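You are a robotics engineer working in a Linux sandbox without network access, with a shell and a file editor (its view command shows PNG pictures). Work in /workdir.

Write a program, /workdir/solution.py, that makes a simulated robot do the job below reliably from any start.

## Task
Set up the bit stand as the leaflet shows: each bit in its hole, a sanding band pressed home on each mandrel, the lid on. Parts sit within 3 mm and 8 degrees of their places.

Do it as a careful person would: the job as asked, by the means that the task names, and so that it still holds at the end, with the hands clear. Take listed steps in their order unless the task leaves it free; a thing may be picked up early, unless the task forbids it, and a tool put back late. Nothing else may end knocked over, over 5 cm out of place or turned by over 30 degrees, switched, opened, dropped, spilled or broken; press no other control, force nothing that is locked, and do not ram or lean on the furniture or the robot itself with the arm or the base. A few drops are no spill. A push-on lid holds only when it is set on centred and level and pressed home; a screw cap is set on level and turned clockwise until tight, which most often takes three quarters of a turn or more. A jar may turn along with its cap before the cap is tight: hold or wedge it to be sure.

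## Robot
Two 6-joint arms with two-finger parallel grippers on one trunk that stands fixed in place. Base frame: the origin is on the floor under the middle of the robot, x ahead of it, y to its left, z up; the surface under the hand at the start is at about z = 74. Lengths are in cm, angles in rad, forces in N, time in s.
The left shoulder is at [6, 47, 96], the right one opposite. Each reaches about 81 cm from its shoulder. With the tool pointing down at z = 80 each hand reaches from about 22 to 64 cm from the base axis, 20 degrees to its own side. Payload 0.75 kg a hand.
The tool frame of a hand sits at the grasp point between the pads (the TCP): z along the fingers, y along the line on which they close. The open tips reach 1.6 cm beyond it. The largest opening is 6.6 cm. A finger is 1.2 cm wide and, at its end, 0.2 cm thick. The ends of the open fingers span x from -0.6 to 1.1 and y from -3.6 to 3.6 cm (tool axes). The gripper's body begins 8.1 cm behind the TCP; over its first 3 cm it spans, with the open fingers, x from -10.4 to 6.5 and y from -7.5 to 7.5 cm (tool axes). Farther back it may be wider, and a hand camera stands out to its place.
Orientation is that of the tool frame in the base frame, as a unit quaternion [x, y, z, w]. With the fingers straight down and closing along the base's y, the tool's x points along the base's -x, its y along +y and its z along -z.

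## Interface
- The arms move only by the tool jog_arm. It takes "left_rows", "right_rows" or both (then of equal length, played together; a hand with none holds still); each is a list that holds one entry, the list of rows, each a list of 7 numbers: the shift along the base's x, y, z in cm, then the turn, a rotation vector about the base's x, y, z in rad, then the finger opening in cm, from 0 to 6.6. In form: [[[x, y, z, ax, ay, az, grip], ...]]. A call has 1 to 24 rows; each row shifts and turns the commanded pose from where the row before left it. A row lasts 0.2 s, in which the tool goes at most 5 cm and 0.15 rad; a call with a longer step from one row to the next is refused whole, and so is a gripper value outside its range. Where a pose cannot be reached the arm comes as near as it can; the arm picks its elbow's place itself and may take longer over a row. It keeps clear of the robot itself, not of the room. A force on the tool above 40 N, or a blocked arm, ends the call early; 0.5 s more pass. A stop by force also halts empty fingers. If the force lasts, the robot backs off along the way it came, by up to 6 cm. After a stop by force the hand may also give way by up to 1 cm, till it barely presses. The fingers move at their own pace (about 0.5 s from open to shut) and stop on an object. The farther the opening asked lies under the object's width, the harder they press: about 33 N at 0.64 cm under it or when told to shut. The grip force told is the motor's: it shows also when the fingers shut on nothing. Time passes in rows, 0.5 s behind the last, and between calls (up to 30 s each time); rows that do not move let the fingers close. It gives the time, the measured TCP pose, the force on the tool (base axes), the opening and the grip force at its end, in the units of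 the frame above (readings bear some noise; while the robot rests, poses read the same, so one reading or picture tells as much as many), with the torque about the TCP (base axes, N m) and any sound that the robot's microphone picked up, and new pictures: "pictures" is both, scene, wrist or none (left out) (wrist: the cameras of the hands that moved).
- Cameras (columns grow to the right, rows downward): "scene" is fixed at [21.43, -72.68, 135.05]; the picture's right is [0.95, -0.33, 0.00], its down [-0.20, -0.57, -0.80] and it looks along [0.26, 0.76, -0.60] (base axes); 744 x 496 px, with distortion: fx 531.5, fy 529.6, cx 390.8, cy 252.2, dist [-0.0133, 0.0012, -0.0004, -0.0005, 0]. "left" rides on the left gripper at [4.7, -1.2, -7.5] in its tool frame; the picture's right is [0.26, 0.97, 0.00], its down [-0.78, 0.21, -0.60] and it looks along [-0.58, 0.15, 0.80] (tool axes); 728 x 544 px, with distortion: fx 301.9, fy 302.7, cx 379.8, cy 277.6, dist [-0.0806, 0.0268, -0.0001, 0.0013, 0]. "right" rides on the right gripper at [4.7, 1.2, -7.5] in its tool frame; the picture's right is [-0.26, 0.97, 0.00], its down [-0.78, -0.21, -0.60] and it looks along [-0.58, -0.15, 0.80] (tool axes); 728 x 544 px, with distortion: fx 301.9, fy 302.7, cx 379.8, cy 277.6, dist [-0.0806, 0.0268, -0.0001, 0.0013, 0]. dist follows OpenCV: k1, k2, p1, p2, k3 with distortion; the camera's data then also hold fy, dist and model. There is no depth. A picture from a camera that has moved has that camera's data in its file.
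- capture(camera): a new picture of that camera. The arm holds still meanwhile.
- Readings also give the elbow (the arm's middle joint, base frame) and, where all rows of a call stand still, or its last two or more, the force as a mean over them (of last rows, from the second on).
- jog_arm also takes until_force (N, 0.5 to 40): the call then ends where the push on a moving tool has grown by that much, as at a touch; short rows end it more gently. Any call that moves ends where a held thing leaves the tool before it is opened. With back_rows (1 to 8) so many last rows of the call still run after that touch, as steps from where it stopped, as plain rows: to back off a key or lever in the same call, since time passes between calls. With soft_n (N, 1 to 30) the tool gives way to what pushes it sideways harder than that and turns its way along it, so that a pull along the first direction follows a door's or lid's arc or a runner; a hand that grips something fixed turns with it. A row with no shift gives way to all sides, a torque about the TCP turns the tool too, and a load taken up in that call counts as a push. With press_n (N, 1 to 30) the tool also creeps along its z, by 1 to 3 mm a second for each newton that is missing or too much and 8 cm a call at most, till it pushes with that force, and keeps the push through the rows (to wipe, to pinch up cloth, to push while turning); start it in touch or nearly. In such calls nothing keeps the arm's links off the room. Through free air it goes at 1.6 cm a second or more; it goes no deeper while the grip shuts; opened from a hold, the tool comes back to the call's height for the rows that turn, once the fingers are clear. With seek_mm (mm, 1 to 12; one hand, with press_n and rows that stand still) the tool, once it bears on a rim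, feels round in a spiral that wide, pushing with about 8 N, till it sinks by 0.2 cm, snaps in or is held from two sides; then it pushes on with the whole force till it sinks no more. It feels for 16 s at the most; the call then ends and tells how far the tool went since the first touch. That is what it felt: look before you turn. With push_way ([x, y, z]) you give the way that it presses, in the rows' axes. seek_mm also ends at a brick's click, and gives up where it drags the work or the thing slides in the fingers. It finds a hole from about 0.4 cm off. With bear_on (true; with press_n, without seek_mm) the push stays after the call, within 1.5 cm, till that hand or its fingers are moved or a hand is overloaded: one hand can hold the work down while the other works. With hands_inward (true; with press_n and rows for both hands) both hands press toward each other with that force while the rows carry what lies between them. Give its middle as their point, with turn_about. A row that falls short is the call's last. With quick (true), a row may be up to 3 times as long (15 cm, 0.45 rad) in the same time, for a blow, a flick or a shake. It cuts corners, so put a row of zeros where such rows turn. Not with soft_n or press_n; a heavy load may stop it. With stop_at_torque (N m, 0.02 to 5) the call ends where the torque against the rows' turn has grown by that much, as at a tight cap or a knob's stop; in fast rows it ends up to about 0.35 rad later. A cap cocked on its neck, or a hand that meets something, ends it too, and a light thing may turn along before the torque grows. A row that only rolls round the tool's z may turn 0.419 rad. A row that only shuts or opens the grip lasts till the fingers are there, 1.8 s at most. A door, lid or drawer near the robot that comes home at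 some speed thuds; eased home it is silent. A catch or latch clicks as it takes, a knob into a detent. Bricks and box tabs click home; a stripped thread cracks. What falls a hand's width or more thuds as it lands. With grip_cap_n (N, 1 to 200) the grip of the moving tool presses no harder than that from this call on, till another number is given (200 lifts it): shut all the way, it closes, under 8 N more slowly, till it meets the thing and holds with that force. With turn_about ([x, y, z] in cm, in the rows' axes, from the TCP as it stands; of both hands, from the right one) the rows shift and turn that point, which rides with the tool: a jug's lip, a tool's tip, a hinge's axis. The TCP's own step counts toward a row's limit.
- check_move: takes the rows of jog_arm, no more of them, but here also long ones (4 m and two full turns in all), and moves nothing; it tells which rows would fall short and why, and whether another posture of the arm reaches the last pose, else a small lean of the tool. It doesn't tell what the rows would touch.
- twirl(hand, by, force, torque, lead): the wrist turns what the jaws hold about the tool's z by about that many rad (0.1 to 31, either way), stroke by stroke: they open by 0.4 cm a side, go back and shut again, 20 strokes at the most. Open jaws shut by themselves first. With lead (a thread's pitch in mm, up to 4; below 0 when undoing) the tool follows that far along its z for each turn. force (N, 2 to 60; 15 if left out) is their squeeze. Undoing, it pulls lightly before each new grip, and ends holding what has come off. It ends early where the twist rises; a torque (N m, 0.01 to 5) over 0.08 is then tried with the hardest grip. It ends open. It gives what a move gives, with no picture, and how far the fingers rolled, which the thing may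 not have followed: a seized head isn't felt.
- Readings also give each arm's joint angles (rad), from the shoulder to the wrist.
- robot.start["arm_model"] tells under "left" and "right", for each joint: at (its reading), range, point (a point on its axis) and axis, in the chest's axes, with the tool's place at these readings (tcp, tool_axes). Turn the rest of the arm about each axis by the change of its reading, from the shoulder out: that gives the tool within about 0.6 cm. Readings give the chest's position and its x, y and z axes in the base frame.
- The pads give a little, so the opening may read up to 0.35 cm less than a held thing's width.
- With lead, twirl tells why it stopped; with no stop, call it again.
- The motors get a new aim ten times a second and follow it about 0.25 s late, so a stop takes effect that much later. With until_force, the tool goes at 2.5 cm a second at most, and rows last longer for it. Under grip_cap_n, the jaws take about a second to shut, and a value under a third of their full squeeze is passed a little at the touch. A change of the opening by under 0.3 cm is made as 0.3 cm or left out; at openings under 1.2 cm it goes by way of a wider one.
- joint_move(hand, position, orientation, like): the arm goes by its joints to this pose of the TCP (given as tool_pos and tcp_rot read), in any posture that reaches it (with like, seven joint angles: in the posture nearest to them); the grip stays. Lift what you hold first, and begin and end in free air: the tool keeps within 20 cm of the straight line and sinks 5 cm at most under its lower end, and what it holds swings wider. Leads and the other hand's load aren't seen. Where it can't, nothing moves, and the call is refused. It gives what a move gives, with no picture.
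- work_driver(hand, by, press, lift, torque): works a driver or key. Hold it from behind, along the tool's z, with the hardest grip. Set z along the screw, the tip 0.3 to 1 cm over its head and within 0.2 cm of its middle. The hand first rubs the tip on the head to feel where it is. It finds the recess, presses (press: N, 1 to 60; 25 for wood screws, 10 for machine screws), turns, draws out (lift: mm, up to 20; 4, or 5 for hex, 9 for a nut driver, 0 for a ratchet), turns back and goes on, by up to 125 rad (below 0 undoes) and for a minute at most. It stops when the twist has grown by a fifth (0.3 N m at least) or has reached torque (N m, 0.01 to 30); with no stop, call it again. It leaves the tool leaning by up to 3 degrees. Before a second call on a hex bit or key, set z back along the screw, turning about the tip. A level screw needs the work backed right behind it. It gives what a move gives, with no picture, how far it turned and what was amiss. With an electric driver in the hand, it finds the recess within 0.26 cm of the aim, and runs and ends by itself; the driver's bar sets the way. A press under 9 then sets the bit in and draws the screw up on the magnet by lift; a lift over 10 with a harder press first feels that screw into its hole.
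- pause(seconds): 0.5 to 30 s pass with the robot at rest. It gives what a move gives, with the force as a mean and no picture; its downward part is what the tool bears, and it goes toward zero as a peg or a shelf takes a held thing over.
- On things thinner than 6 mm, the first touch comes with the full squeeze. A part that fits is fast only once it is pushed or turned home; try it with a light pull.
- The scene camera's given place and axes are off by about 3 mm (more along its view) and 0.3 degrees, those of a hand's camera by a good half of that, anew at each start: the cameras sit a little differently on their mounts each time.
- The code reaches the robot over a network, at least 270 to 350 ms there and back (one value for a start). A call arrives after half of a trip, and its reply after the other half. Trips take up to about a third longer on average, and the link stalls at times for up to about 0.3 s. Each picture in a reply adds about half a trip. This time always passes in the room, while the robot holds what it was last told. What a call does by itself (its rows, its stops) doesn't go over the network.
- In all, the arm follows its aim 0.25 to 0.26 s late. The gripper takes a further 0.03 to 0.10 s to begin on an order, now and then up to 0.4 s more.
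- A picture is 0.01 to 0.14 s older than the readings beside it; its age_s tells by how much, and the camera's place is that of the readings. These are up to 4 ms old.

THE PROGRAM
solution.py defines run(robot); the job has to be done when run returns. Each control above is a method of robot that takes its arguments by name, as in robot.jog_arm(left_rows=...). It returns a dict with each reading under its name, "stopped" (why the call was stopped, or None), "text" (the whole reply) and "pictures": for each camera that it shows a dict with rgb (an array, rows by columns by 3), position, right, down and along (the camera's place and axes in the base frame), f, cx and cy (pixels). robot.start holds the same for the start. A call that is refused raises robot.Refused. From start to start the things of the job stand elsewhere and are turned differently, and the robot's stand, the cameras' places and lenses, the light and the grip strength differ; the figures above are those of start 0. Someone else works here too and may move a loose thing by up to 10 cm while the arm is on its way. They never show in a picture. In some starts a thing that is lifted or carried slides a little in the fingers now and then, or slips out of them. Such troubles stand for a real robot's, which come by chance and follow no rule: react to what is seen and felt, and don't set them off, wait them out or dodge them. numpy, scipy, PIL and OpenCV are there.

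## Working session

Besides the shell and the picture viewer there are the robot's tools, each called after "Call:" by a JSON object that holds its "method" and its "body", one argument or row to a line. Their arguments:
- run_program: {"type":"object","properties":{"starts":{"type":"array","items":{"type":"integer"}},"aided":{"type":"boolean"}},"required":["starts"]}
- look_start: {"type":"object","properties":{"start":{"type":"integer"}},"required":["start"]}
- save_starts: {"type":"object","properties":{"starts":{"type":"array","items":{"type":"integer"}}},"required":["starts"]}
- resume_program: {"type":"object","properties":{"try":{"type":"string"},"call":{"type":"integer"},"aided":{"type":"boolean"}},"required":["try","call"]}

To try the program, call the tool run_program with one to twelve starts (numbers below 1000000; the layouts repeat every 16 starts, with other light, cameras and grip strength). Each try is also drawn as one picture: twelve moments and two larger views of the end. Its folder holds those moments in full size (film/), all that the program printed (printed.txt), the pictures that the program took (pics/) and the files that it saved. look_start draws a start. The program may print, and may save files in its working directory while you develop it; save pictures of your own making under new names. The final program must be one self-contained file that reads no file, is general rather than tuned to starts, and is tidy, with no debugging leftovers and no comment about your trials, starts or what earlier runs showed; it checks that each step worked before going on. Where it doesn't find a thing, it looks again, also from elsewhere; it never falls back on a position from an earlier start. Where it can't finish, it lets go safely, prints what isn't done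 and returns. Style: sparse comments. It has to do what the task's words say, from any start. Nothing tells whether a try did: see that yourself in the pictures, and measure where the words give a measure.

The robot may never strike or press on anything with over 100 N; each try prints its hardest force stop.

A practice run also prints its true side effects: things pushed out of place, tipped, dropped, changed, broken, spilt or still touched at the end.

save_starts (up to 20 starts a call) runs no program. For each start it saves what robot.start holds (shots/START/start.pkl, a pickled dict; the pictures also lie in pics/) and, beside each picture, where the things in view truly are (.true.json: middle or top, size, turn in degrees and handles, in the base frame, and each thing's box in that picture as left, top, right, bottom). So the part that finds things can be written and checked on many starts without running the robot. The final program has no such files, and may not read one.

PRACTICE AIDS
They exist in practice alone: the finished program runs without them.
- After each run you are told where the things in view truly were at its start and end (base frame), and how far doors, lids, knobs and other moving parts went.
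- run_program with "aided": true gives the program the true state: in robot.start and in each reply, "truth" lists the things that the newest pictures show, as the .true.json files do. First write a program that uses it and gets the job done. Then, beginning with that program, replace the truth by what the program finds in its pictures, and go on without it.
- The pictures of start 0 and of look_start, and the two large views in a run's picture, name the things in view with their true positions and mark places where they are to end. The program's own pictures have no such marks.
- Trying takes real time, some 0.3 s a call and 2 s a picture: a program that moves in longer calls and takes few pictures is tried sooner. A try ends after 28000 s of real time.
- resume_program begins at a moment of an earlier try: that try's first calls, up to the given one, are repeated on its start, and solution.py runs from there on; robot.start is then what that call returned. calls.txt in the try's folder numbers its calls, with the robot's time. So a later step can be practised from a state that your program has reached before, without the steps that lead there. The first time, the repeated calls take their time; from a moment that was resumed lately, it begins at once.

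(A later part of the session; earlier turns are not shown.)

View /workdir/v/a.png

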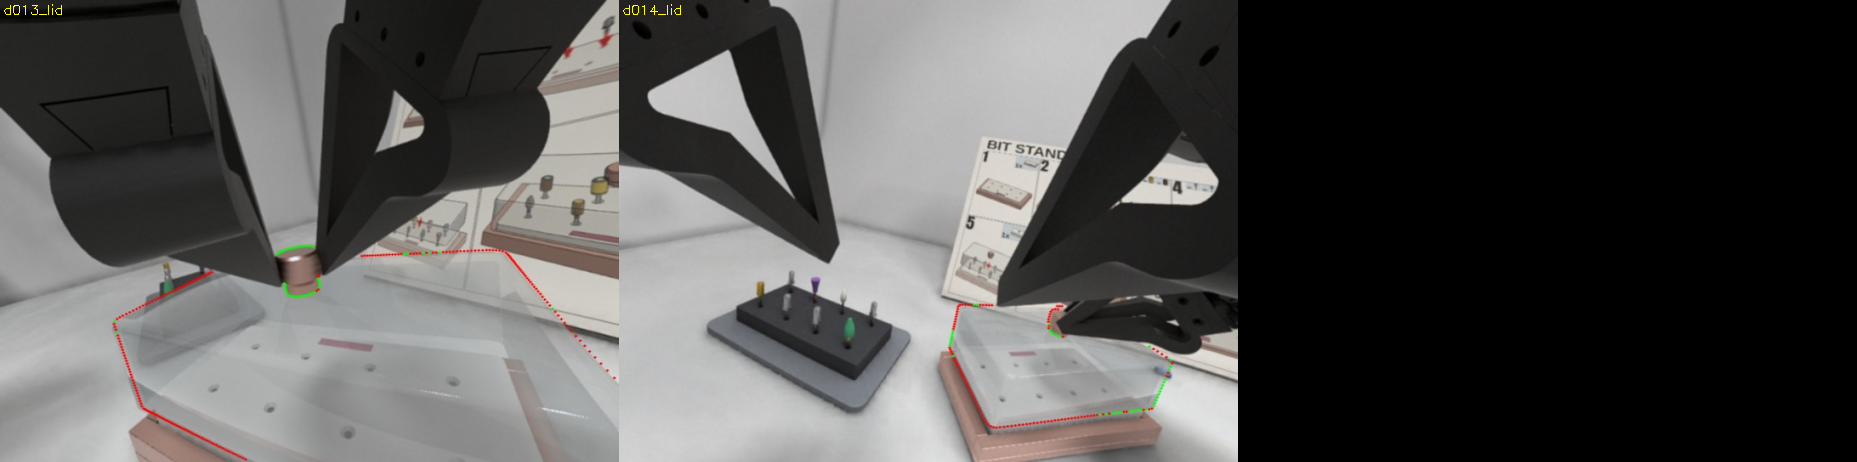

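```bash
cd /workdir && ls && wc -l src/*.py && cat src/a_geometry.py src/b_shapes.py src/c_view.py
```

```text
__pycache__
build.py
core.py
data.py
dbg.py
dev.py
dv.py
ed.py
exp1.py
exp10.py
exp11.py
exp12.py
exp13.py
exp14.py
exp15.py
exp16.py
exp17.py
exp18.py
exp2.py
exp3.py
exp4.py
exp5.py
exp6.py
exp7.py
exp8.py
exp9.py
geo.py
kin.py
mont.py
pics
plot.py
pnp.pkl
replay.py
rr.py
runs
shots
show.py
sm.sh
solution.py
src
start0
sv.py
t1.py
t10.py
t11.py
t12.py
t13.py
t14.py
t15.py
t16.py
t2.py
t20.py
t21.py
t22.py
t23.py
t24.py
t25.py
t26.py
t27.py
t28.py
t29.py
t3.py
t30.py
t31.py
t32.py
t33.py
t34.py
t35.py
t36.py
t37.py
t38.py
t39.py
t4.py
t40.py
t41.py
t42.py
t43.py
t44.py
t45.py
t46.py
t47.py
t5.py
t6.py
t7.py
t8.py
t9.py
v
vis.py
zoom.py
   89 src/a_geometry.py
  133 src/b_shapes.py
  164 src/c_view.py
  229 src/d_arm.py
  160 src/e_world.py
  139 src/f_find.py
  326 src/g_scene.py
  365 src/h_handling.py
   65 src/i_job.py
 1670 total
"""Sets up the bit stand: mandrels, sanding bands, the other bits, then the lid."""
import contextlib
import copy
import functools
import itertools

import cv2
import numpy as np
from scipy.optimize import linear_sum_assignment
from scipy.spatial import ConvexHull, cKDTree
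from scipy.spatial.transform import Rotation

TABLE = 74.0
UP = np.array([0.0, 0.0, 1.0])


# ---------------------------------------------------------------- geometry

def norm(v):
    return np.linalg.norm(v, axis=-1)


def unit(v):
    return v / np.maximum(norm(v), 1e-12)[..., None]


def turn(v):
    return cv2.Rodrigues(np.asarray(v, float))[0]


def rotvec(R):
    return Rotation.from_matrix(R).as_rotvec()


def rz(a):
    c, s = np.cos(a), np.sin(a)
    return np.array([[c, -s, 0], [s, c, 0], [0, 0, 1.0]])


def ry(a):
    c, s = np.cos(a), np.sin(a)
    return np.array([[c, 0, s], [0, 1.0, 0], [-s, 0, c]])


def wrap(a, period=2 * np.pi):
    return (a + period / 2) % period - period / 2


def bearing(v):
    return np.arctan2(v[1], v[0])


def swing(a, b):
    """The smallest rotation that takes direction a to direction b."""
    axis = np.cross(unit(a), unit(b))
    if norm(axis) < 1e-9:
        return np.eye(3) if a @ b > 0 else np.diag([1.0, -1, -1])
    return turn(unit(axis) * np.arctan2(norm(axis), unit(a) @ unit(b)))


def stance(azimuth, tilt, over=False):
    """Tool pointing down, leant toward an azimuth, with its camera under the fingers or over them."""
    R = rz(azimuth) @ ry(np.pi - tilt)
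    return R @ rz(np.pi) if over else R


def crosses(eye, points, planes):
    """Whether the lines of sight to points pass through a convex solid."""
    a, b = planes[:, :3] @ eye + planes[:, 3], points @ planes[:, :3].T + planes[:, 3]
    share = a / (a - b + 1e-12)
    return np.where(a > 0, np.where(b > 0, 2, share), 0).max(1) < np.where((a <= 0) & (b > 0), share, 1).min(1)


def ring(r, z, at=(0, 0), n=16):
    a = np.arange(n) * 2 * np.pi / n
    return np.c_[at[0] + r * np.cos(a), at[1] + r * np.sin(a), np.full(n, z)]


def slab(a, b, heights, corner=0.01, at=(0, 0)):
    t = np.linspace(0, np.pi / 2, 5)
    rim = np.vstack([np.c_[sx * (a - corner + corner * np.cos(t)), sy * (b - corner + corner * np.sin(t))]
                     for sx in (1, -1) for sy in (1, -1)]) + at
    return np.vstack([np.c_[rim, np.full(len(rim), z)] for z in heights])


def lathe(*profile):
    return np.vstack([ring(r, z) for z, r in profile])


# ---------------------------------------------------------------- shapes of things

class Shape:
    """Convex pieces as (vertices, layer, colour of inside minus outside). Higher layers hide lower ones."""

    def __init__(self, pieces):
        self.pieces = pieces
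        self.V = np.vstack([p[0] for p in pieces])
        self.first = np.cumsum([0] + [len(p[0]) for p in pieces])
        self.sharp = np.ones(len(self.V))


ANY = np.zeros(3)
BRIGHT = unit(np.ones(3))
DARK = -BRIGHT
COPPER = unit(np.array([1, -0.4, -0.6]))
LABEL = unit(np.array([0.1, -1, -0.5]))

DECK = 2.6
FOAM = 2.4
TRAY = 0.8
LID_TOP, KNOB_TOP = 4.2, 5.8
BAND_LENGTH, BAND_RADIUS = 1.3, 0.4
FLANGE = 2.74
SHANK = 0.1175
BACK_ROW = [(x, 1.7) for x in (-5.1, -1.7, 1.7, 5.1)]
FRONT_ROW = [(x, -1.7) for x in (-5.1, -1.7, 1.7, 5.1)]
SLOTS = [(x, y) for y in (2, -2) for x in (-5.4, -1.8, 1.8, 5.4)]
PEGS = [(x, -5.8) for x in (-5.4, -1.8, 1.8, 5.4)]

# The leaflet's plan, left to right as seen from the label.
BAND_ORDER = ['brown', 'yellow', 'pink', 'blue']
BIT_ORDER = ['flame', 'carbide', 'polisher', 'brush']

# Logarithms of red and of blue over green.
TINTS = {'brown': (0.29, -0.15), 'yellow': (0.14, -0.89), 'pink': (0.34, 0.11), 'blue': (-0.32, 0.29),
         'lid': (0.2, -0.06), 'label': (0.54, 0.18), 'carbide': (0.21, -0.84), 'polisher': (-0.68, -0.3),
         'brush': (0.33, 0.56), 'flame': (0.013, -0.024), 'mandrel': (-0.003, 0.006)}

HEADS = {
    'mandrel': [lathe((2.66, 0.41), (FLANGE, 0.41)), lathe((FLANGE, 0.305), (3.78, 0.305), (4.0, 0.228))],
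    'flame': [lathe((2.72, 0.13), (2.99, 0.29), (3.3, 0.325), (3.72, 0.25), (4.06, 0.15), (4.2, 0.03))],
    'carbide': [lathe((2.8, 0.35), (4.02, 0.35), (4.1, 0.28))],
    'polisher': [lathe((2.7, 0.35), (2.96, 0.47), (3.53, 0.41), (4.04, 0.25), (4.3, 0.13))],
    'brush': [lathe((2.7, 0.22), (4.22, 0.49))],
}


def bit_shape(kind, sunk=0.0, shank=DARK):
    return Shape([(lathe((sunk, SHANK), (2.75, SHANK)), 0, shank)] + [(V, 0, ANY) for V in HEADS[kind]])


def band_shape(colour, eye):
    end = BAND_LENGTH if eye[2] > 0 else 0
    rgb = np.exp(np.insert(TINTS[colour], 1, 0))
    pieces = [(lathe((0, BAND_RADIUS), (BAND_LENGTH, BAND_RADIUS)), 0, 2 * unit(rgb - rgb.mean()))]
    if abs(unit(eye - end * UP)[2]) > 0.45:
        pieces.append((ring(0.32, end), 1, ANY))
    return Shape(pieces)


def bore(at, eye):
    """The dark of a countersunk hole as it shows from the eye, drawn on the deck."""
    P = ring(0.136, DECK - 0.135, at, 12)
    P += (eye - P) * 0.135 / max(eye[2] - P[0, 2], 0.5)
    d = P[:, :2] - at
    P[:, :2] = at + d * np.minimum(1, 0.275 / norm(d))[:, None]
    return P


def base_shape(eye):
    pieces = [(slab(8, 4.6, (0, 1.81)), 0, COPPER),
              (np.vstack([slab(7.15, 3.75, (1.81, DECK - 0.03), 0.4), slab(7.12, 3.72, [DECK], 0.4)]), 1, -COPPER),
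              (slab(7.135, 3.735, [DECK - 0.015], 0.4), 2, BRIGHT),
              (slab(1.495, 0.29, [DECK + 0.02], at=(0, -3.1)), 3, LABEL)]
    shape = Shape(pieces + [(bore(h, eye), 3, DARK) for h in BACK_ROW + FRONT_ROW])
    for start in shape.first[:2]:
        shape.sharp[start:start + 20] = 0.05  # shadows blur the lower edges
    return shape


def board_shape():
    return Shape([(slab(9, 5.5, (0, 0.79), 1.0), 0, DARK), (slab(7.2, 3.395, (0.79, FOAM)), 1, DARK),
                  (slab(7.2, 3.395, [FOAM]), 2, ANY)] + [(ring(0.255, FOAM, s, 12), 3, DARK) for s in SLOTS])


def tray_shape():
    pegs = [(lathe((TRAY, 0.28), (1.2, 0.28)) + [*at, 0], 1, DARK) for at in PEGS]
    return Shape([(slab(9.5, 8.5, (0, TRAY), 1.0), 0, DARK)] + pegs)


def lid_shape():
    neck, head = lathe((LID_TOP, 0.7), (4.8, 0.7)), lathe((4.8, 0.9), (KNOB_TOP - 0.1, 0.9), (KNOB_TOP, 0.81))
    return Shape([(slab(7.55, 4.15, (0, LID_TOP), 0.6), 0, 3 * DARK), (neck, 1, 1.5 * COPPER), (head, 1, 1.5 * COPPER)])


def finger_pieces(opening):
    wedge = np.array([[0.85, 0, 1.58], [-0.14, 0, 1.53], [0.85, 0.18, 1.58], [-0.14, 0.18, 1.53],
                      [-2.73, 0.72, -5.57], [-2.73, 2.9, -5.57], [2.05, 0.7, -4.57], [2.05, 2.91, -4.57]])
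    boss = np.vstack([ring(1.28, y, (1.45, -5.04))[:, [0, 2, 1]] for y in (0.81, 2.65)])
    block = np.array(list(itertools.product((-2.3, 2.7), (0.8, 2.6), (-5.6, -7.0))))
    return [((V + [0, opening / 2, 0]) * [1, side, 1], 0, DARK) for side in (-1, 1) for V in (wedge, boss, block)]


def box(x, y, z):
    return np.array(list(itertools.product(x, y, z)), float)


BODY = [box((-2.8, 2.8), (-7.5, 7.5), (-11, -7.2)), box((2, 6.5), (-3, 3), (-11, -7)),
        box((-10.4, -2), (-2.8, 2.8), (-14, -8.1)), box((-3.5, 3.5), (-4, 4), (-24, -11))]


def hand_shape(opening):
    return Shape(finger_pieces(opening) + [(V, 0, DARK) for V in BODY])


@functools.lru_cache(None)
def hand_cloud(opening):
    """Points over the hand, and the room that each of them should keep."""
    points = []
    for V, _, _ in finger_pieces(opening)[::3]:
        for t in (0, 0.06, 0.14, 0.24, 0.36, 0.5, 0.66, 0.83, 1):
            a, b, c, d = V[:4] * (1 - t) + V[[6, 4, 7, 5]] * t
            points += [a, b, c, d, (c + d) / 2]
    points += [p for V, _, _ in finger_pieces(opening)[1::3] for p in V[::4]]
    for V in BODY:
        low, high = V.min(0), V.max(0)
        grid = box(*[np.linspace(a, b, int((b - a) / 2.2) + 2) for a, b in zip(low, high)])
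        points += list(grid[((grid == low) | (grid == high)).any(1)])
    points = np.array(points)
    return points, np.clip(0.1 * (1.5 - points[:, 2]), 0, 0.7)


# ---------------------------------------------------------------- pictures

class View:
    def __init__(self, pic, R, o, gain=1.0):
        self.rgb = cv2.GaussianBlur(pic['rgb'].astype(np.float32) * np.float32(gain), (0, 0), 0.6)
        self.f = np.array([pic['f'], pic.get('fy', pic['f'])])
        self.c = np.array([pic['cx'], pic['cy']])
        self.dist = np.array(pic.get('dist', np.zeros(5)), float)
        self.R, self.o = R, o
        self.hidden, self.solids = np.zeros(self.rgb.shape[:2], np.uint8), []

    def tints(self):
        logs = np.log(self.rgb + 10)
        return logs[..., ::2] - logs[..., 1:2]

    def pix(self, X):
        C = (X - self.o) @ self.R
        n = C[..., :2] / np.maximum(C[..., 2:], 0.5)
        x, y = n[..., 0], n[..., 1]
        k1, k2, p1, p2, k3 = self.dist
        r = np.minimum(x * x + y * y, 3.0)
        return np.stack([x * k + 2 * p1 * x * y + p2 * (r + 2 * x * x), y * k + p1 * (r + 2 * y * y) + 2 * p2 * x * y], -1) * self.f + self.c

    def rays(self, uv):
        n = (np.asarray(uv, float).reshape(-1, 1, 2) - self.c) / self.f
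        n = cv2.undistortPointsIter(n, np.eye(3), self.dist, None, None, (3, 20, 1e-9)).reshape(-1, 2)
        return unit(np.c_[n, np.ones(len(n))]) @ self.R.T

    def on_plane(self, uv, z):
        d = self.rays(uv)
        return self.o + d * ((z - self.o[2]) / np.minimum(d[:, 2], -1e-3))[:, None]

    def sample(self, uv, image=None):
        image = self.rgb if image is None else image
        m = np.ascontiguousarray(uv.reshape(-1, 2).T, np.float32)
        pad = -m.shape[1] % 256
        m = np.pad(m, ((0, 0), (0, pad))).reshape(2, -1, 256)
        out = cv2.remap(image, m[0], m[1], cv2.INTER_LINEAR, borderMode=cv2.BORDER_REPLICATE)
        return out.reshape(-1, *image.shape[2:])[:uv.size // 2].reshape(*uv.shape[:-1], *image.shape[2:])

    def sees(self, uv):
        h, w = self.hidden.shape
        u, v = np.clip(np.rint(uv), -1, 9999).astype(int).T
        inside = (u > 2) & (u < w - 3) & (v > 2) & (v < h - 3)
        return inside & (self.hidden[v.clip(0, h - 1), u.clip(0, w - 1)] == 0)

    def cover(self, shape, V, grow=2, mask=None):
        mask = np.zeros_like(self.hidden) if mask is None else mask
        uv = np.clip(self.pix(V), -3000, 3000)
        for a, b in zip(shape.first, shape.first[1:]):
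            hull = cv2.convexHull(np.rint(uv[a:b]).astype(np.int32))
            cv2.fillConvexPoly(mask, hull, 1)
            if grow:
                cv2.polylines(mask, [hull], True, 1, 2 * grow)
        return mask

    def masked(self, things):
        view = copy.copy(self)
        view.hidden = self.hidden.copy()
        for thing in things:
            self.cover(*thing.model(self.o), mask=view.hidden)
        return view

    def outline(self, shape, V, step=3.0):
        """Visible outline samples: two vertex indices, the share between them, pixel, outward normal, colour weights."""
        rays = unit(V - self.o)
        axis = unit(rays.mean(0))
        for _ in range(20):
            if (rays @ axis).min() < 0.1:
                axis = unit(axis + 0.15 * rays[(rays @ axis).argmin()])
        frame = swing(UP, axis)
        flat = lambda X: (X - self.o) @ frame[:, :2] * 300 / np.maximum((X - self.o) @ frame[:, 2:], 0.01)
        uv, hulls = flat(V), []
        for (_, layer, w), a, b in zip(shape.pieces, shape.first, shape.first[1:]):
            i = a + cv2.convexHull(uv[a:b].astype(np.float32), returnPoints=False).ravel()
            j = np.roll(i, -1)
            keep = norm(uv[j] - uv[i]) > 1e-3
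            if keep.sum() > 2:
                hulls.append((i[keep], j[keep], unit(uv[j] - uv[i])[keep, ::-1] * [1, -1], layer, w))
        out = []
        for k, (i, j, outward, layer, w) in enumerate(hulls):
            ends = np.r_[0, np.cumsum(350 * norm(rays[j] - rays[i]))]
            count = max(6, int(ends[-1] / step))
            s = (np.arange(count) + 0.5) * ends[-1] / count
            e = np.searchsorted(ends, s) - 1
            t = ((s - ends[e]) / np.diff(ends)[e])[:, None]
            X = V[i[e]] * (1 - t) + V[j[e]] * t
            p = self.pix(X)
            n = unit(self.pix(X + 0.01 * unit(V[j[e]] - V[i[e]])) - p + 1e-12)[:, ::-1] * [1, -1]
            ok = self.sees(p) & (unit(X - self.o) @ self.R[:, 2] > 0.45)
            for planes in self.solids:
                ok &= ~crosses(self.o, X, planes)
            beside = flat(X) + outward[e]
            for m, (i2, _, outward2, layer2, _) in enumerate(hulls):
                if m != k and layer2 >= layer:
                    ok &= (beside @ outward2.T - (uv[i2] * outward2).sum(1)).max(1) > 0
            out.append((i[e][ok], j[e][ok], t[ok], p[ok], n[ok], np.tile(w, (ok.sum(), 1))))
        if not out:
            return [np.zeros(0, int)] * 2 + [np.zeros((0, k)) for k in (1, 2, 2, 3)]
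        return [np.concatenate(c) for c in zip(*out)]

    def contrast(self, p, n, w):
        """Step in colour across an edge, and that step as a share of the brightness there."""
        a, b = self.sample(p - 0.8 * n), self.sample(p + 0.8 * n)
        d = a - b
        g = np.where(np.abs(w).sum(-1) > 0, (d * w).sum(-1), norm(d))
        return g, g / ((a + b).mean(-1) / 2 + 40)

    def edges(self, p, n, w, reach):
        s = np.arange(-reach - 0.5, reach + 0.6, 0.5)
        g, rel = self.contrast(p[:, None] + s[:, None] * n[:, None], n[:, None], w[:, None])
        peak = (g[:, 1:-1] >= g[:, :-2]) & (g[:, 1:-1] > g[:, 2:])
        merit = peak * np.sqrt(np.clip(rel[:, 1:-1], 0, 0.5)) * np.exp(-0.5 * (s[1:-1] / reach) ** 2)
        k = merit.argmax(1) + 1
        r = np.arange(len(p))
        a, b, c = g[r, k - 1], g[r, k], g[r, k + 1]
        shift = s[k] + 0.25 * np.clip((a - c) / np.minimum(a - 2 * b + c, -1e-6), -1, 1)
        return shift, (merit.max(1) > 0) * np.clip((rel[r, k] - 0.03) / 0.1, 0, 1)

    def match(self, shape, V, reach, step=1.5):
        """Best shift of a shape's outline in the picture, with its score from 0 to 1."""
        _, _, _, p, n, w = self.outline(shape, V, 4.0)
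        if len(p) < 6:
            return np.zeros(2), 0.0
        k = slice(None, None, len(p) // 150 + 1)
        s = np.arange(-int(reach / step), int(reach / step) + 1) * step
        grid = np.stack(np.meshgrid(s, s), -1).reshape(-1, 2)
        score = np.clip(self.contrast(p[k] + grid[:, None], n[k], w[k])[1] / 0.2, 0, 1).mean(1)
        best = (score * (1 - 0.15 * (grid ** 2).sum(1) / max(reach, 1) ** 2)).argmax()
        return grid[best], score[best]


def fit(views, shape, place, sigma, x=None, reaches=(4, 3, 2, 1.5), step=3.0):
    """Fits parameters x (prior 0 +- sigma) so that the vertices place(x) lie on edges in the views."""
    sigma = np.asarray(sigma, float)
    x = np.zeros(len(sigma)) if x is None else np.array(x, float)
    for reach in reaches:
        V = place(x)
        steps = [place(x + d) for d in np.diag(sigma * 1e-3)]
        J, shift, weight, total = [], [], [], 0
        for view in views:
            i, j, t, p, n, w = view.outline(shape, V, step)
            if len(i):
                J.append(np.array([((view.pix(W[i] * (1 - t) + W[j] * t) - p) * n).sum(1) * 1e3 for W in steps]).T)
                s, c = view.edges(p, n, w, reach)
                sharp = np.minimum(shape.sharp[i], shape.sharp[j]) if reach < 6 else np.ones(len(i))
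                shift.append(s)
                weight.append(c * sharp)
                total += sharp.sum()
        if not J:
            return x, 0.0, np.diag(sigma ** 2), 0
        J, shift, weight = np.vstack(J), np.concatenate(shift), np.concatenate(weight)
        d = np.zeros(len(x))
        for scale in np.maximum(reach / np.array([1, 2, 3, 4, 4]), 1.0):
            w = weight / (1 + ((shift - J @ d) / scale) ** 2) ** 2
            H = (J.T * w) @ J + np.eye(len(x))
            d = np.linalg.solve(H, J.T @ (w * shift) - x / sigma)
        x = x + d * sigma
    hit = weight * (np.abs(shift - J @ d) < 0.8)
    return x, hit.sum() / total, np.linalg.inv(H) * np.outer(sigma, sigma), hit.sum()
```

```bash
cd /workdir && cat src/d_arm.py src/e_world.py src/f_find.py
```

```text
# ---------------------------------------------------------------- arms

class Trouble(Exception):
    pass


class Blocked(Trouble):
    pass


UPPER_ARM, FOREARM, HAND = np.array([5.955, 0, 30.0]), 30.0, 19.972
LOW = np.array([-3.0, -1.7, 0.1, -2.9, 0.12, -2.97])
HIGH = np.array([3.0, 1.19, 2.65, 2.9, 2.12, 2.97])
PLAY = np.array([0.0024, 0.012, 0.0065, 0.003, 0.004, 0.003])
STIFFNESS = 23000.0
TIP = np.array([0.35, 0, 1.55])
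WIDE = 6.6


class Arm:
    """One arm. Poses are true ones: the readings with the joints' offsets added."""

    def __init__(self, link, side):
        self.link, self.side = link, side
        self.sign = -1 if side == 'left' else 1
        self.shoulder = np.array([6, -47 * self.sign, 0]) + np.round(link.reply['chest position'], 1)
        self.offsets = np.zeros(6)
        self.bias = np.zeros(3)
        self.aim_p, self.aim_R = self.read('tool_pos'), stance(0, 0)
        self.grip = WIDE
        self.held = None
        self.free = 0.0
        self.slack = np.zeros(6)
        picture = link.reply['pictures'][side]
        R = Rotation.from_quat(self.read('tcp_rot')).as_matrix()
        self.cam_R = Rotation.from_matrix(R.T @ np.array([picture[k] for k in ('right', 'down', 'along')]).T).as_matrix()
        self.cam_p = (picture['position'] - self.read('tool_pos')) @ R
        self.seat_camera(picture)

    def read(self, name):
        return np.array(self.link.reply[f'{self.side}_{name}'], float)

    def width(self):
        return float(self.read('grip_width'))

    def joints(self):
        return np.delete(self.read('joint angles'), 2)

    def forward(self, q):
        """Tool position and axes, and a point and an axis for each joint."""
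        R1 = rz(self.sign * q[0])
        elbow = self.shoulder + R1 @ ry(q[1]) @ UPPER_ARM
        R3 = R1 @ ry(q[1] + q[2])
        wrist = elbow + FOREARM * R3[:, 2]
        R4 = R3 @ rz(self.sign * q[3])
        R = R4 @ ry(q[4]) @ rz(self.sign * q[5])
        points = np.array([self.shoulder, self.shoulder, elbow, wrist, wrist, wrist])
        axes = np.array([self.sign * UP, R1[:, 1], R1[:, 1], self.sign * R3[:, 2], R4[:, 1], self.sign * R[:, 2]])
        return wrist + HAND * R[:, 2], R, points, axes

    def inverse(self, p, R):
        d = p - HAND * R[:, 2] - self.shoulder
        upper, crook = norm(UPPER_ARM), np.arctan2(UPPER_ARM[0], UPPER_ARM[2])
        bend = np.arccos(np.clip((d @ d - upper ** 2 - FOREARM ** 2) / (2 * upper * FOREARM), -1, 1))
        lean = np.arctan2(norm(d[:2]), d[2]) - np.arctan2(FOREARM * np.sin(bend), upper + FOREARM * np.cos(bend)) - crook
        M = (rz(bearing(d)) @ ry(lean + bend + crook)).T @ R
        return np.array([self.sign * bearing(d), lean, bend + crook, self.sign * np.arctan2(M[1, 2], M[0, 2]),
                         np.arccos(np.clip(M[2, 2], -1, 1)), self.sign * np.arctan2(M[2, 1], -M[2, 0])])

    def ease(self, p, R):
        """How comfortably a pose is reached: 1 is easy, below 0 is out of reach."""
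        q = self.inverse(p, R) - self.offsets
        return min(1.0, (q[2] - 0.55) / 0.4, (q[4] - 0.2) / 0.25, (np.minimum(q - LOW, HIGH - q) / 0.15).min())

    def heading(self, point):
        return bearing(point - self.shoulder)

    def pose(self):
        q = self.joints()
        p, R = self.forward(q + self.offsets)[:2]
        return p + self.read('tool_pos') - self.forward(q)[0] + self.bias, R

    def point(self, local):
        p, R = self.pose()
        return p + R @ local

    def command(self, p, R):
        """The joint command under which the tool comes down to rest at a true pose."""
        lever = norm((p - 10 * R[:, 2] - self.shoulder)[:2])
        return self.inverse(p, R) - self.offsets - [0, 0.00066 * lever - 0.038, -0.007, 0, 0.022, 0]

    def send(self, rows, **options):
        """Plays rows, and tells why they were stopped if they were."""
        for k in range(0, len(rows), 24):
            part = [[float(v) for v in row] for row in rows[k:k + 24]]
            lag = self.lag()
            stopped = self.link.jog(**{f'{self.side}_rows': [part]}, **options)
            if stopped:
                self.aim_p = self.read('tool_pos')
                self.aim_R = Rotation.from_quat(self.read('tcp_rot')).as_matrix()
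                self.slack = np.zeros(6)
                return stopped
            for row in part:
                self.aim_p, self.aim_R = self.aim_p + row[:3], turn(row[3:6]) @ self.aim_R
            self.slack = np.clip(self.slack + self.lag() - lag, -PLAY, PLAY)
        return None

    def lag(self):
        return self.inverse(self.aim_p, self.aim_R) - self.joints()

    def rows_through(self, poses):
        rows, p0, R0 = [], self.aim_p, self.aim_R
        for p, R in poses:
            step = np.r_[p - p0, rotvec(R @ R0.T)]
            n = int(max(norm(step[:3]) / 4.5, norm(step[3:]) / 0.14)) + 1
            rows += [[*step / n, self.grip]] * n
            p0, R0 = p, R
        return rows

    def rows_along(self, *moves, step=0.5):
        rows = []
        for move in moves:
            n = int(norm(move) / step) + 1
            rows += [[*np.asarray(move) / n, 0, 0, 0, self.grip]] * n
        return rows

    def shift(self, *moves, step=0.5, **options):
        return self.send(self.rows_along(*moves, step=step), **options)

    def lift(self, height, step=0.4):
        """Rises straight after a descent, taking up the joints' play first."""
        q = self.inverse(self.aim_p, self.aim_R)
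        way = self.inverse(self.aim_p + UP, self.aim_R) - q
        slack = 1.7 * PLAY * np.clip(way / 0.004, -1, 1)
        return self.send(self.rows_through([self.forward(q + slack)[:2]]) + self.rows_along(height * UP, step=step))

    def swivel(self, S, about):
        """Turns the tool by S about one of its points."""
        return self.send(self.rows_through([(self.aim_p + (np.eye(3) - S) @ self.aim_R @ about, S @ self.aim_R)]))

    def sink(self, local, goal, force=5.0, step=0.15, patience=0):
        """Steps a point of the tool straight down to a goal. Tells whether it got there before the push grew by force.
        With patience, it feels about for that many steps under that push."""
        across = self.sign * rz(self.heading(goal))[:, 1] * norm((goal - self.shoulder)[:2])
        felt = 0
        for _ in range(60 + patience):
            miss = goal + min(0.008 * felt, 0.08) * rz(0.5 * felt)[:, 0] - self.point(local)
            if miss[2] > -0.04:
                return True
            move = np.r_[np.clip(0.5 * miss[:2], -0.25, 0.25), max(-step if miss[2] > -1.6 else -0.3, miss[2] - 0.05)]
            way = np.clip(miss @ unit(across) / 0.06, -1, 1)
            move += way * across * max(0.8 * PLAY[0] - np.sign(way) * self.slack[0], 0)
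            if self.push() > force:
                felt += 1
                move[2] = 0.1 * (self.push() > force + 3)
            if felt > patience or self.shift(move, step=1):
                break
        return False

    def press(self, local, force):
        """Bears straight down with a point of the tool, up to a force. Tells whether something was heard to go home."""
        start, way = self.point(local), [(self.aim_p, self.aim_R)]
        _, _, points, axes = self.forward(self.joints())
        strain = -np.cross(axes, start - points)[:, 2] / STIFFNESS
        for _ in range(int(force)):
            miss = start - self.point(local)
            if self.link.heard or self.push() > force or miss[2] > 1:
                break
            p, R = self.forward(self.inverse(self.aim_p, self.aim_R) + 1.6 * strain)[:2]
            way.append((p + np.clip(0.6 * miss, -0.25, 0.25) * [1, 1, 0], R))
            if self.send(self.rows_through(way[-1:] * 2)):
                return bool(self.link.heard)
        self.send(self.rows_through(way[::-2] + way[:1]))
        return bool(self.link.heard)

    def rise(self, height):
        """Lifts the tool and lets it down a little, so that it is ready to sink again."""
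        self.lift(height + 1.0)
        self.shift(-1.6 * UP)
        self.tare()

    def tare(self):
        self.free = self.read('contact_force')[2]

    def push(self):
        return self.read('contact_force')[2] - self.free

    def set_grip(self, opening, **options):
        self.grip = opening
        self.send([[0, 0, 0, 0, 0, 0, opening]] * 3, **options)
        return self.width()

    def camera(self, p, R):
        return R @ self.cam_R, p + R @ self.cam_p

    def seat_camera(self, picture):
        """Finds the camera's seat on its mount from the outline of the fingers."""
        view = View(picture, self.cam_R, self.cam_p)
        height, width = view.hidden.shape
        view.hidden[int(0.8 * height):] = view.hidden[:, :width // 5] = view.hidden[:, -width // 6:] = 1
        wedges = Shape(finger_pieces(self.width())[::3])
        x, score, _, _ = fit([view], wedges, lambda x: (wedges.V - view.o - x[:3]) @ turn(x[3:]) + view.o,
                             [0.2] * 3 + [0.003] * 3, reaches=(20, 14, 9, 5, 3, 2, 2))
        if score > 0.8:
            self.cam_p, self.cam_R = self.cam_p + x[:3], turn(x[3:]) @ self.cam_R
        self.lens = View(picture, self.cam_R, self.cam_p)
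        pixels = self.lens.rgb[:height // 3:4, ::4].reshape(-1, 3)
        self.gain = 190 / np.median(pixels[pixels.sum(1) > np.percentile(pixels.sum(1), 40)], axis=0)


class Link:
    """The robot, with its newest readings."""

    def __init__(self, robot):
        self.robot, self.reply, self.heard = robot, robot.start, []

    def jog(self, **arguments):
        try:
            self.reply = self.robot.jog_arm(**arguments)
        except self.robot.Refused as reason:
            raise Trouble(f'a move was refused: {reason}')
        self.heard += [self.reply['heard']] if self.reply.get('heard') else []
        return self.reply['stopped']

    def pictures(self, arms):
        self.jog(pictures='wrist', **{f'{arm.side}_rows': [[[0, 0, 0, 0, 0, 0, arm.grip]]] for arm in arms})
        return [self.reply['pictures'][arm.side] for arm in arms]


# ---------------------------------------------------------------- things and the arms' calibration

class Thing:
    """Its frame lies at the middle of its foot, and rides on its carrier: a hand, another thing or None."""

    def __init__(self, kind, t, R=np.eye(3), carrier=None, colour=None):
        self.kind, self.colour = kind, colour
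        self.sunk = self.score = 0.0
        self.keyed = kind != 'band'  # whether it is known which end is the foot
        self.put(np.array(t, float), R, carrier)

    def __str__(self):
        return f'{self.colour} band' if self.colour else self.kind

    def pose(self):
        if self.carrier is None:
            return self.t, self.R
        p, R = self.carrier.pose()
        return p + R @ self.t, R @ self.R

    def put(self, t, R, carrier):
        p, S = (np.zeros(3), np.eye(3)) if carrier is None else carrier.pose()
        self.t, self.R, self.carrier = (t - p) @ S, S.T @ R, carrier

    def on(self, kind):
        return isinstance(self.carrier, Thing) and self.carrier.kind == kind

    def flip(self):
        self.t, self.R = self.t + BAND_LENGTH * self.R[:, 2], self.R @ np.diag([1.0, -1, -1])

    def at(self, *local):
        t, R = self.pose()
        return t + R @ np.r_[(0, 0, *np.hstack(local))[-3:]]

    def axis(self):
        return self.pose()[1][:, 2]

    def stands(self):
        return abs(self.axis()[2]) > 0.7

    def yaw(self):
        return bearing(self.pose()[1][:, 0 if self.stands() else 2])

    def shape(self, eye):
        if self.kind in HEADS:
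            return bit_shape(self.kind, self.sunk, ANY if self.sunk else DARK)
        if self.kind in ('base', 'band'):
            return band_shape(self.colour, eye) if self.colour else base_shape(eye)
        return {'board': board_shape, 'tray': tray_shape, 'lid': lid_shape}[self.kind]()

    def model(self, eye=1e3 * UP):
        t, R = self.pose()
        shape = self.shape((eye - t) @ R)
        return shape, shape.V @ R.T + t

    def blocks(self):
        """Upright blocks round the thing: middle, x axis, half sizes and top."""
        shape, V = self.model()
        frame = rz(self.yaw())
        for a, b in list(zip(shape.first, shape.first[1:]))[:{'band': 1, 'base': 2, 'board': 2}.get(self.kind)]:
            low, high = (V[a:b] @ frame).min(0), (V[a:b] @ frame).max(0)
            yield [*(frame @ (low + high) / 2)[:2], *frame[:2, 0], *(high - low)[:2] / 2, high[2]]

    def refine(self, views, sigma, pivot, frame=np.eye(3), reaches=(4, 3, 2, 1.5)):
        """Fits shifts along and turns about the frame's axes, and gives the share of the outline that was found."""
        (t, R), c = self.pose(), self.at(pivot)
        shape, V = self.model(views[0].o)
        x, score, _, _ = fit(views, shape, lambda x: (V - c) @ turn(frame @ x[3:]).T + c + frame @ x[:3],
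                             np.maximum(sigma, 1e-5), reaches=reaches, step=1.5)
        S = turn(frame @ x[3:])
        self.put(S @ (t - c) + c + frame @ x[:3], S @ R, self.carrier)
        return score


LOOSE, ROUGH = [1, 1, 1, 0.05, 0.05, 0.05], [0.4, 0.4, 0.4, 0.02, 0.02, 0.02]
NUDGED, KNOWN = [0.4, 0.4, 0.15, 0.005, 0.005, 0.02], [0.15, 0.15, 0.15, 0.005, 0.005, 0.005]


class Sight:
    """Where a thing seems to be in one view, fitted from a guess that may be off by some pixels."""

    def __init__(self, view, thing, search, sigma):
        t, R = thing.pose()
        if search:
            middle = view.pix(t + 2 * UP)
            S = swing(*view.rays([middle, middle + view.match(*thing.model(view.o), search, 2)[0]]))
            t, R = S @ (t - view.o) + view.o, S @ R
        for reaches in ((10, 8, 6, 4), (3, 2, 2)) if search else ((5, 3, 2, 2),):
            shape = thing.shape((view.o - t) @ R)
            V = shape.V @ R.T
            x, self.score, self.cover, self.count = fit([view], shape, lambda x: V @ turn(x[3:]).T + t + x[:3],
                                                        sigma, reaches=reaches)
            t, R = t + x[:3], turn(x[3:]) @ R
        self.t, self.R, self.thing = t, R, thing

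    def good(self):
        return self.score > 0.3 and self.count > 60


class Calibration:
    """Finds the joints' offsets from sights of flat things, which mostly stay put between sights."""

    PRIOR = np.array([0.025, 0.02, 0.02, 0.06, 0.03, 0.04])

    def __init__(self, arms):
        self.arms, self.sights = arms, []

    def add(self, arm, sight):
        p, R = arm.pose()
        q = arm.joints()
        sight.arm, sight.q, sight.rest = arm, q, arm.read('tool_pos') - arm.forward(q)[0]
        sight.local_t, sight.local_R = (sight.t - p) @ R, R.T @ sight.R
        sight.place = np.r_[sight.t[:2], bearing(sight.R[:, 0])]
        known = len([s for s in self.sights if s.arm is arm]) >= 8
        shift = np.r_[sight.t[:2] - sight.thing.at(0)[:2], 10 * wrap(sight.place[2] - sight.thing.yaw())]
        sight.moved = norm(shift) > (0.5 if known else 4)
        self.sights.append(sight)
        del self.sights[20:-30]
        for k in range(6):
            self.improve(k > 1)
        sight.thing.put(np.r_[sight.place[:2], TABLE], rz(sight.place[2]), None)

    def improve(self, robust):
        size = 12 + 3 * len(self.sights)
        H, g = np.zeros((size, size)), np.zeros(size)

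        def term(columns, J, miss, noise, tail):
            W = np.linalg.inv(noise)
            if tail:
                W = W / (1 + miss @ W @ miss / tail)
            H[np.ix_(columns, columns)] += J.T @ W @ J
            g[columns] -= J.T @ W @ miss

        for k, arm in enumerate(self.arms):
            term(6 * k + np.arange(6), np.eye(6), arm.offsets, np.diag(self.PRIOR ** 2), 0)
        before = {}
        for k, sight in enumerate(self.sights):
            own, loose = 12 + 3 * k + np.arange(3), sight is self.sights[-1] and not robust
            p, R, points, axes = sight.arm.forward(sight.q + sight.arm.offsets)
            t = p + sight.rest + R @ sight.local_t
            sight.miss = np.r_[t - [*sight.place[:2], TABLE], rotvec(R @ sight.local_R @ rz(-sight.place[2]))]
            J = np.vstack([np.cross(axes, t - points).T, axes.T])
            noise = 4 * sight.cover + J @ J.T * 0.001 ** 2 + np.diag([0.03] * 3 + [0.002] * 3) ** 2
            term(np.r_[6 * self.arms.index(sight.arm) + np.arange(6), own], np.c_[J, -np.eye(6)[:, [0, 1, 5]]],
                 sight.miss, noise, 0 if loose else 15)
            if sight.thing in before:
                place, columns = before[sight.thing]
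                step = sight.place - place
                step[2] = wrap(step[2])
                if not sight.moved and norm(step * [1, 1, 10]) < 4:
                    term(np.r_[own, columns], np.c_[np.eye(3), -np.eye(3)], step,
                         np.diag([0.03, 0.03, 0.003]) ** 2, 0 if loose else 6)
            before[sight.thing] = sight.place, own
        change = np.linalg.solve(H, g)
        for k, arm in enumerate(self.arms):
            arm.offsets = arm.offsets + change[6 * k:6 * k + 6]
        for sight, step in zip(self.sights, change[12:].reshape(-1, 3)):
            sight.place = sight.place + step


# ---------------------------------------------------------------- finding things

NEAR, FAR, SIDE = 27.0, 66.0, 52.0
CELL = 0.4
GRID = np.stack(np.meshgrid(np.arange(NEAR - 6, FAR + 10, CELL), np.arange(-SIDE, SIDE, CELL), indexing='ij'), -1)
FOOTPRINT = {'base': (8, 4.6), 'board': (9, 5.5), 'tray': (9.5, 8.5), 'lid': (7.55, 4.15)}


def top_view(view, z):
    """The picture laid flat at a height, and where it shows the table's working part."""
    X = np.dstack([GRID, np.full(GRID.shape[:2], z)])
    uv = view.pix(X)
    seen = view.sees(uv.reshape(-1, 2)).reshape(uv.shape[:2]) & (unit(X - view.o) @ view.R[:, 2] > 0.55)
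    return view.sample(uv), seen & (GRID[..., 0] > NEAR) & (GRID[..., 0] < FAR + 2)


def find_flat(view, kind):
    """Likely places of the base, the bit board or the band tray, best first."""
    rgb, seen = top_view(view, TABLE + {'base': 1.8, 'board': 1.5, 'tray': TRAY}[kind])
    grey = rgb.mean(-1) + 1
    if kind == 'base':
        mark = np.clip(((rgb[..., 0] - rgb[..., 1:].mean(-1)) / grey - 0.04) / 0.1, 0, 1)
    else:
        share = grey / np.percentile(grey[seen], 70) if seen.any() else grey
        dark = np.clip((0.5 - share) / 0.15, 0, 1)
        mark = dark if kind == 'board' else np.clip((0.85 - share) / 0.1, 0, 1) - dark
    a, b = (7.2, 3.4) if kind == 'board' else FOOTPRINT[kind]
    s = np.arange(-36, 37) * CELL
    found = []
    for yaw in np.arange(0, np.pi, np.pi / 36):
        x, y = np.moveaxis(np.stack(np.meshgrid(s, s, indexing='ij'), -1) @ rz(yaw)[:2, :2], -1, 0)
        out = np.maximum(np.abs(x) - a, np.abs(y) - b)
        inside = (out < 0) & (out > (-1.0 if kind == 'base' else -3.0))
        around = (out > 0.6) & (out < 2.5) | (out < -2) & (kind == 'base')
        means = []
        for zone in (inside, around):
            total, count = (cv2.filter2D(np.float32(m), -1, np.float32(zone / zone.sum()), borderType=cv2.BORDER_CONSTANT)
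                            for m in (mark * seen, seen))
            means.append(total / np.maximum(count, 0.6 if zone is inside else 0.3))
        score = means[0] - means[1]
        k = np.unravel_index(score.argmax(), score.shape)
        found.append((score[k], np.r_[GRID[k], TABLE], yaw))
    score, t, yaw = max(found, key=lambda f: f[0])
    if score < 0.15:
        return []
    ways = {'base': 2, 'board': 1, 'tray': 4}[kind]
    return [Thing(kind, t, rz(yaw + 2 * np.pi * k / ways)) for k in range(ways)]


def label_shown(view, t, R):
    """How much pinker the deck is where the label should be than across from it."""
    spots = np.c_[np.linspace(-1.2, 1.2, 7), np.full(7, -3.1), np.full(7, DECK)]
    pink = []
    for side in (1, -1):
        uv = view.pix(spots * [1, side, 1] @ R.T + t)
        rgb = view.sample(uv)[view.sees(uv)]
        pink.append(np.median((rgb[:, 0] - rgb[:, 1]) / (rgb.mean(1) + 1)) if len(rgb) > 1 else 0.12)
    return pink[0] - pink[1]


def pegs_shown(view, t, R):
    """How many of the tray's pegs show as dark spots."""
    count = 0
    for at in PEGS:
        uv = view.pix(np.vstack([[*at, 1.1], ring(0.9, TRAY, at, 8)]) @ R.T + t)
        grey = view.sample(uv).mean(1)
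        count += view.sees(uv).all() and grey[0] < 0.85 * np.median(grey[1:])
    return count


def tint_gap(a, b):
    return np.hypot(wrap(bearing(a) - bearing(b)) / 0.1, np.log((norm(np.array(a)) + 0.01) / norm(np.array(b))) / 0.3)


def patches(view, name):
    """The patches of a view that have a thing's tint, as masks with their middles."""
    tint = np.array(TINTS[name])
    along, across = view.tints @ unit(tint), view.tints @ unit(tint[::-1] * [1, -1])
    mask = (along > 0.5 * norm(tint)) & (np.abs(across) < 0.35 * along) & (view.hidden == 0)
    _, labels, stats, middles = cv2.connectedComponentsWithStats(np.uint8(mask))
    for k in np.flatnonzero(stats[1:, 4] > 15) + 1:
        own = view.tints[labels == k]
        core = np.median(own[norm(own) >= np.median(norm(own))], axis=0)
        if tint_gap(core, tint) < 0.4 + min(tint_gap(core, other) for other in TINTS.values()):
            yield labels == k, middles[k]


def overlap(view, shape, V, patch):
    """How well a patch agrees with a shape that should be in full view."""
    inside = view.cover(shape, V, 0) > 0
    return (inside & patch).sum() / (inside | patch).sum() * view.sees(view.pix(V)).mean()


def fit_knob(view, t, sigma):
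    knob = Shape(lid_shape().pieces[1:])
    x, score, _, _ = fit([view], knob, lambda x: knob.V + t + x, [sigma] * 3, reaches=(8, 6, 4, 3, 2, 1.5), step=1.5)
    return t + x, score


def spot_knob(view, locate):
    """Where the lid's foot is, going by its knob. locate gives a first guess from a pixel on the knob."""
    knob = Shape(lid_shape().pieces[1:])
    for patch, middle in patches(view, 'lid'):
        t = locate(middle)
        if NEAR < t[0] < FAR + 6 and abs(t[1]) < SIDE and overlap(view, knob, knob.V + t, patch) > 0.5:
            t, score = fit_knob(view, t, 0.6)
            if score > 0.6:
                return t
    return None


def lid_yaw(view, t):
    """The clear lid is a little greener than both table and tray. Gives its turn, and how plainly it shows."""
    green = np.clip(cv2.GaussianBlur(view.tints @ np.float32([-1, -0.6]), (0, 0), 1.5), -0.004, 0.014)
    box = Shape(lid_shape().pieces[:1])
    around = view.cover(Shape([(lathe((0, 9.5), (LID_TOP, 9.5)), 0, ANY)]), lathe((0, 9.5), (LID_TOP, 9.5)) + t, 0) > view.hidden
    around &= norm(view.tints) < 0.08
    scores = []
    for yaw in np.arange(0, np.pi, np.pi / 60):
        inside = view.cover(box, box.V @ rz(yaw).T + t, 0)[around] > 0
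        if 200 < inside.sum() < len(inside) - 200:
            scores.append((green[around][inside].mean() - green[around][~inside].mean(), yaw))
    score, yaw = max(scores, default=(0, 0))
    return yaw, score


def name_bits(views, board):
    """The kind of bit in each of the board's slots, from the tint of its head. None if a slot was not seen."""
    head = np.vstack([ring(0.13, z, n=6) for z in (4.2, 4.5, 4.8)])
    kinds = ['mandrel'] * 4 + BIT_ORDER
    gaps = []
    for slot in SLOTS:
        seen = [view.sample(uv, view.tints) for view in views for uv in [view.pix(head + board.at(slot, 0))] if view.sees(uv).all()]
        if not seen:
            return None
        gaps.append([((np.median(np.vstack(seen), axis=0) - TINTS[kind]) ** 2).sum() for kind in kinds])
    return [kinds[k] for k in linear_sum_assignment(gaps)[1]]
```

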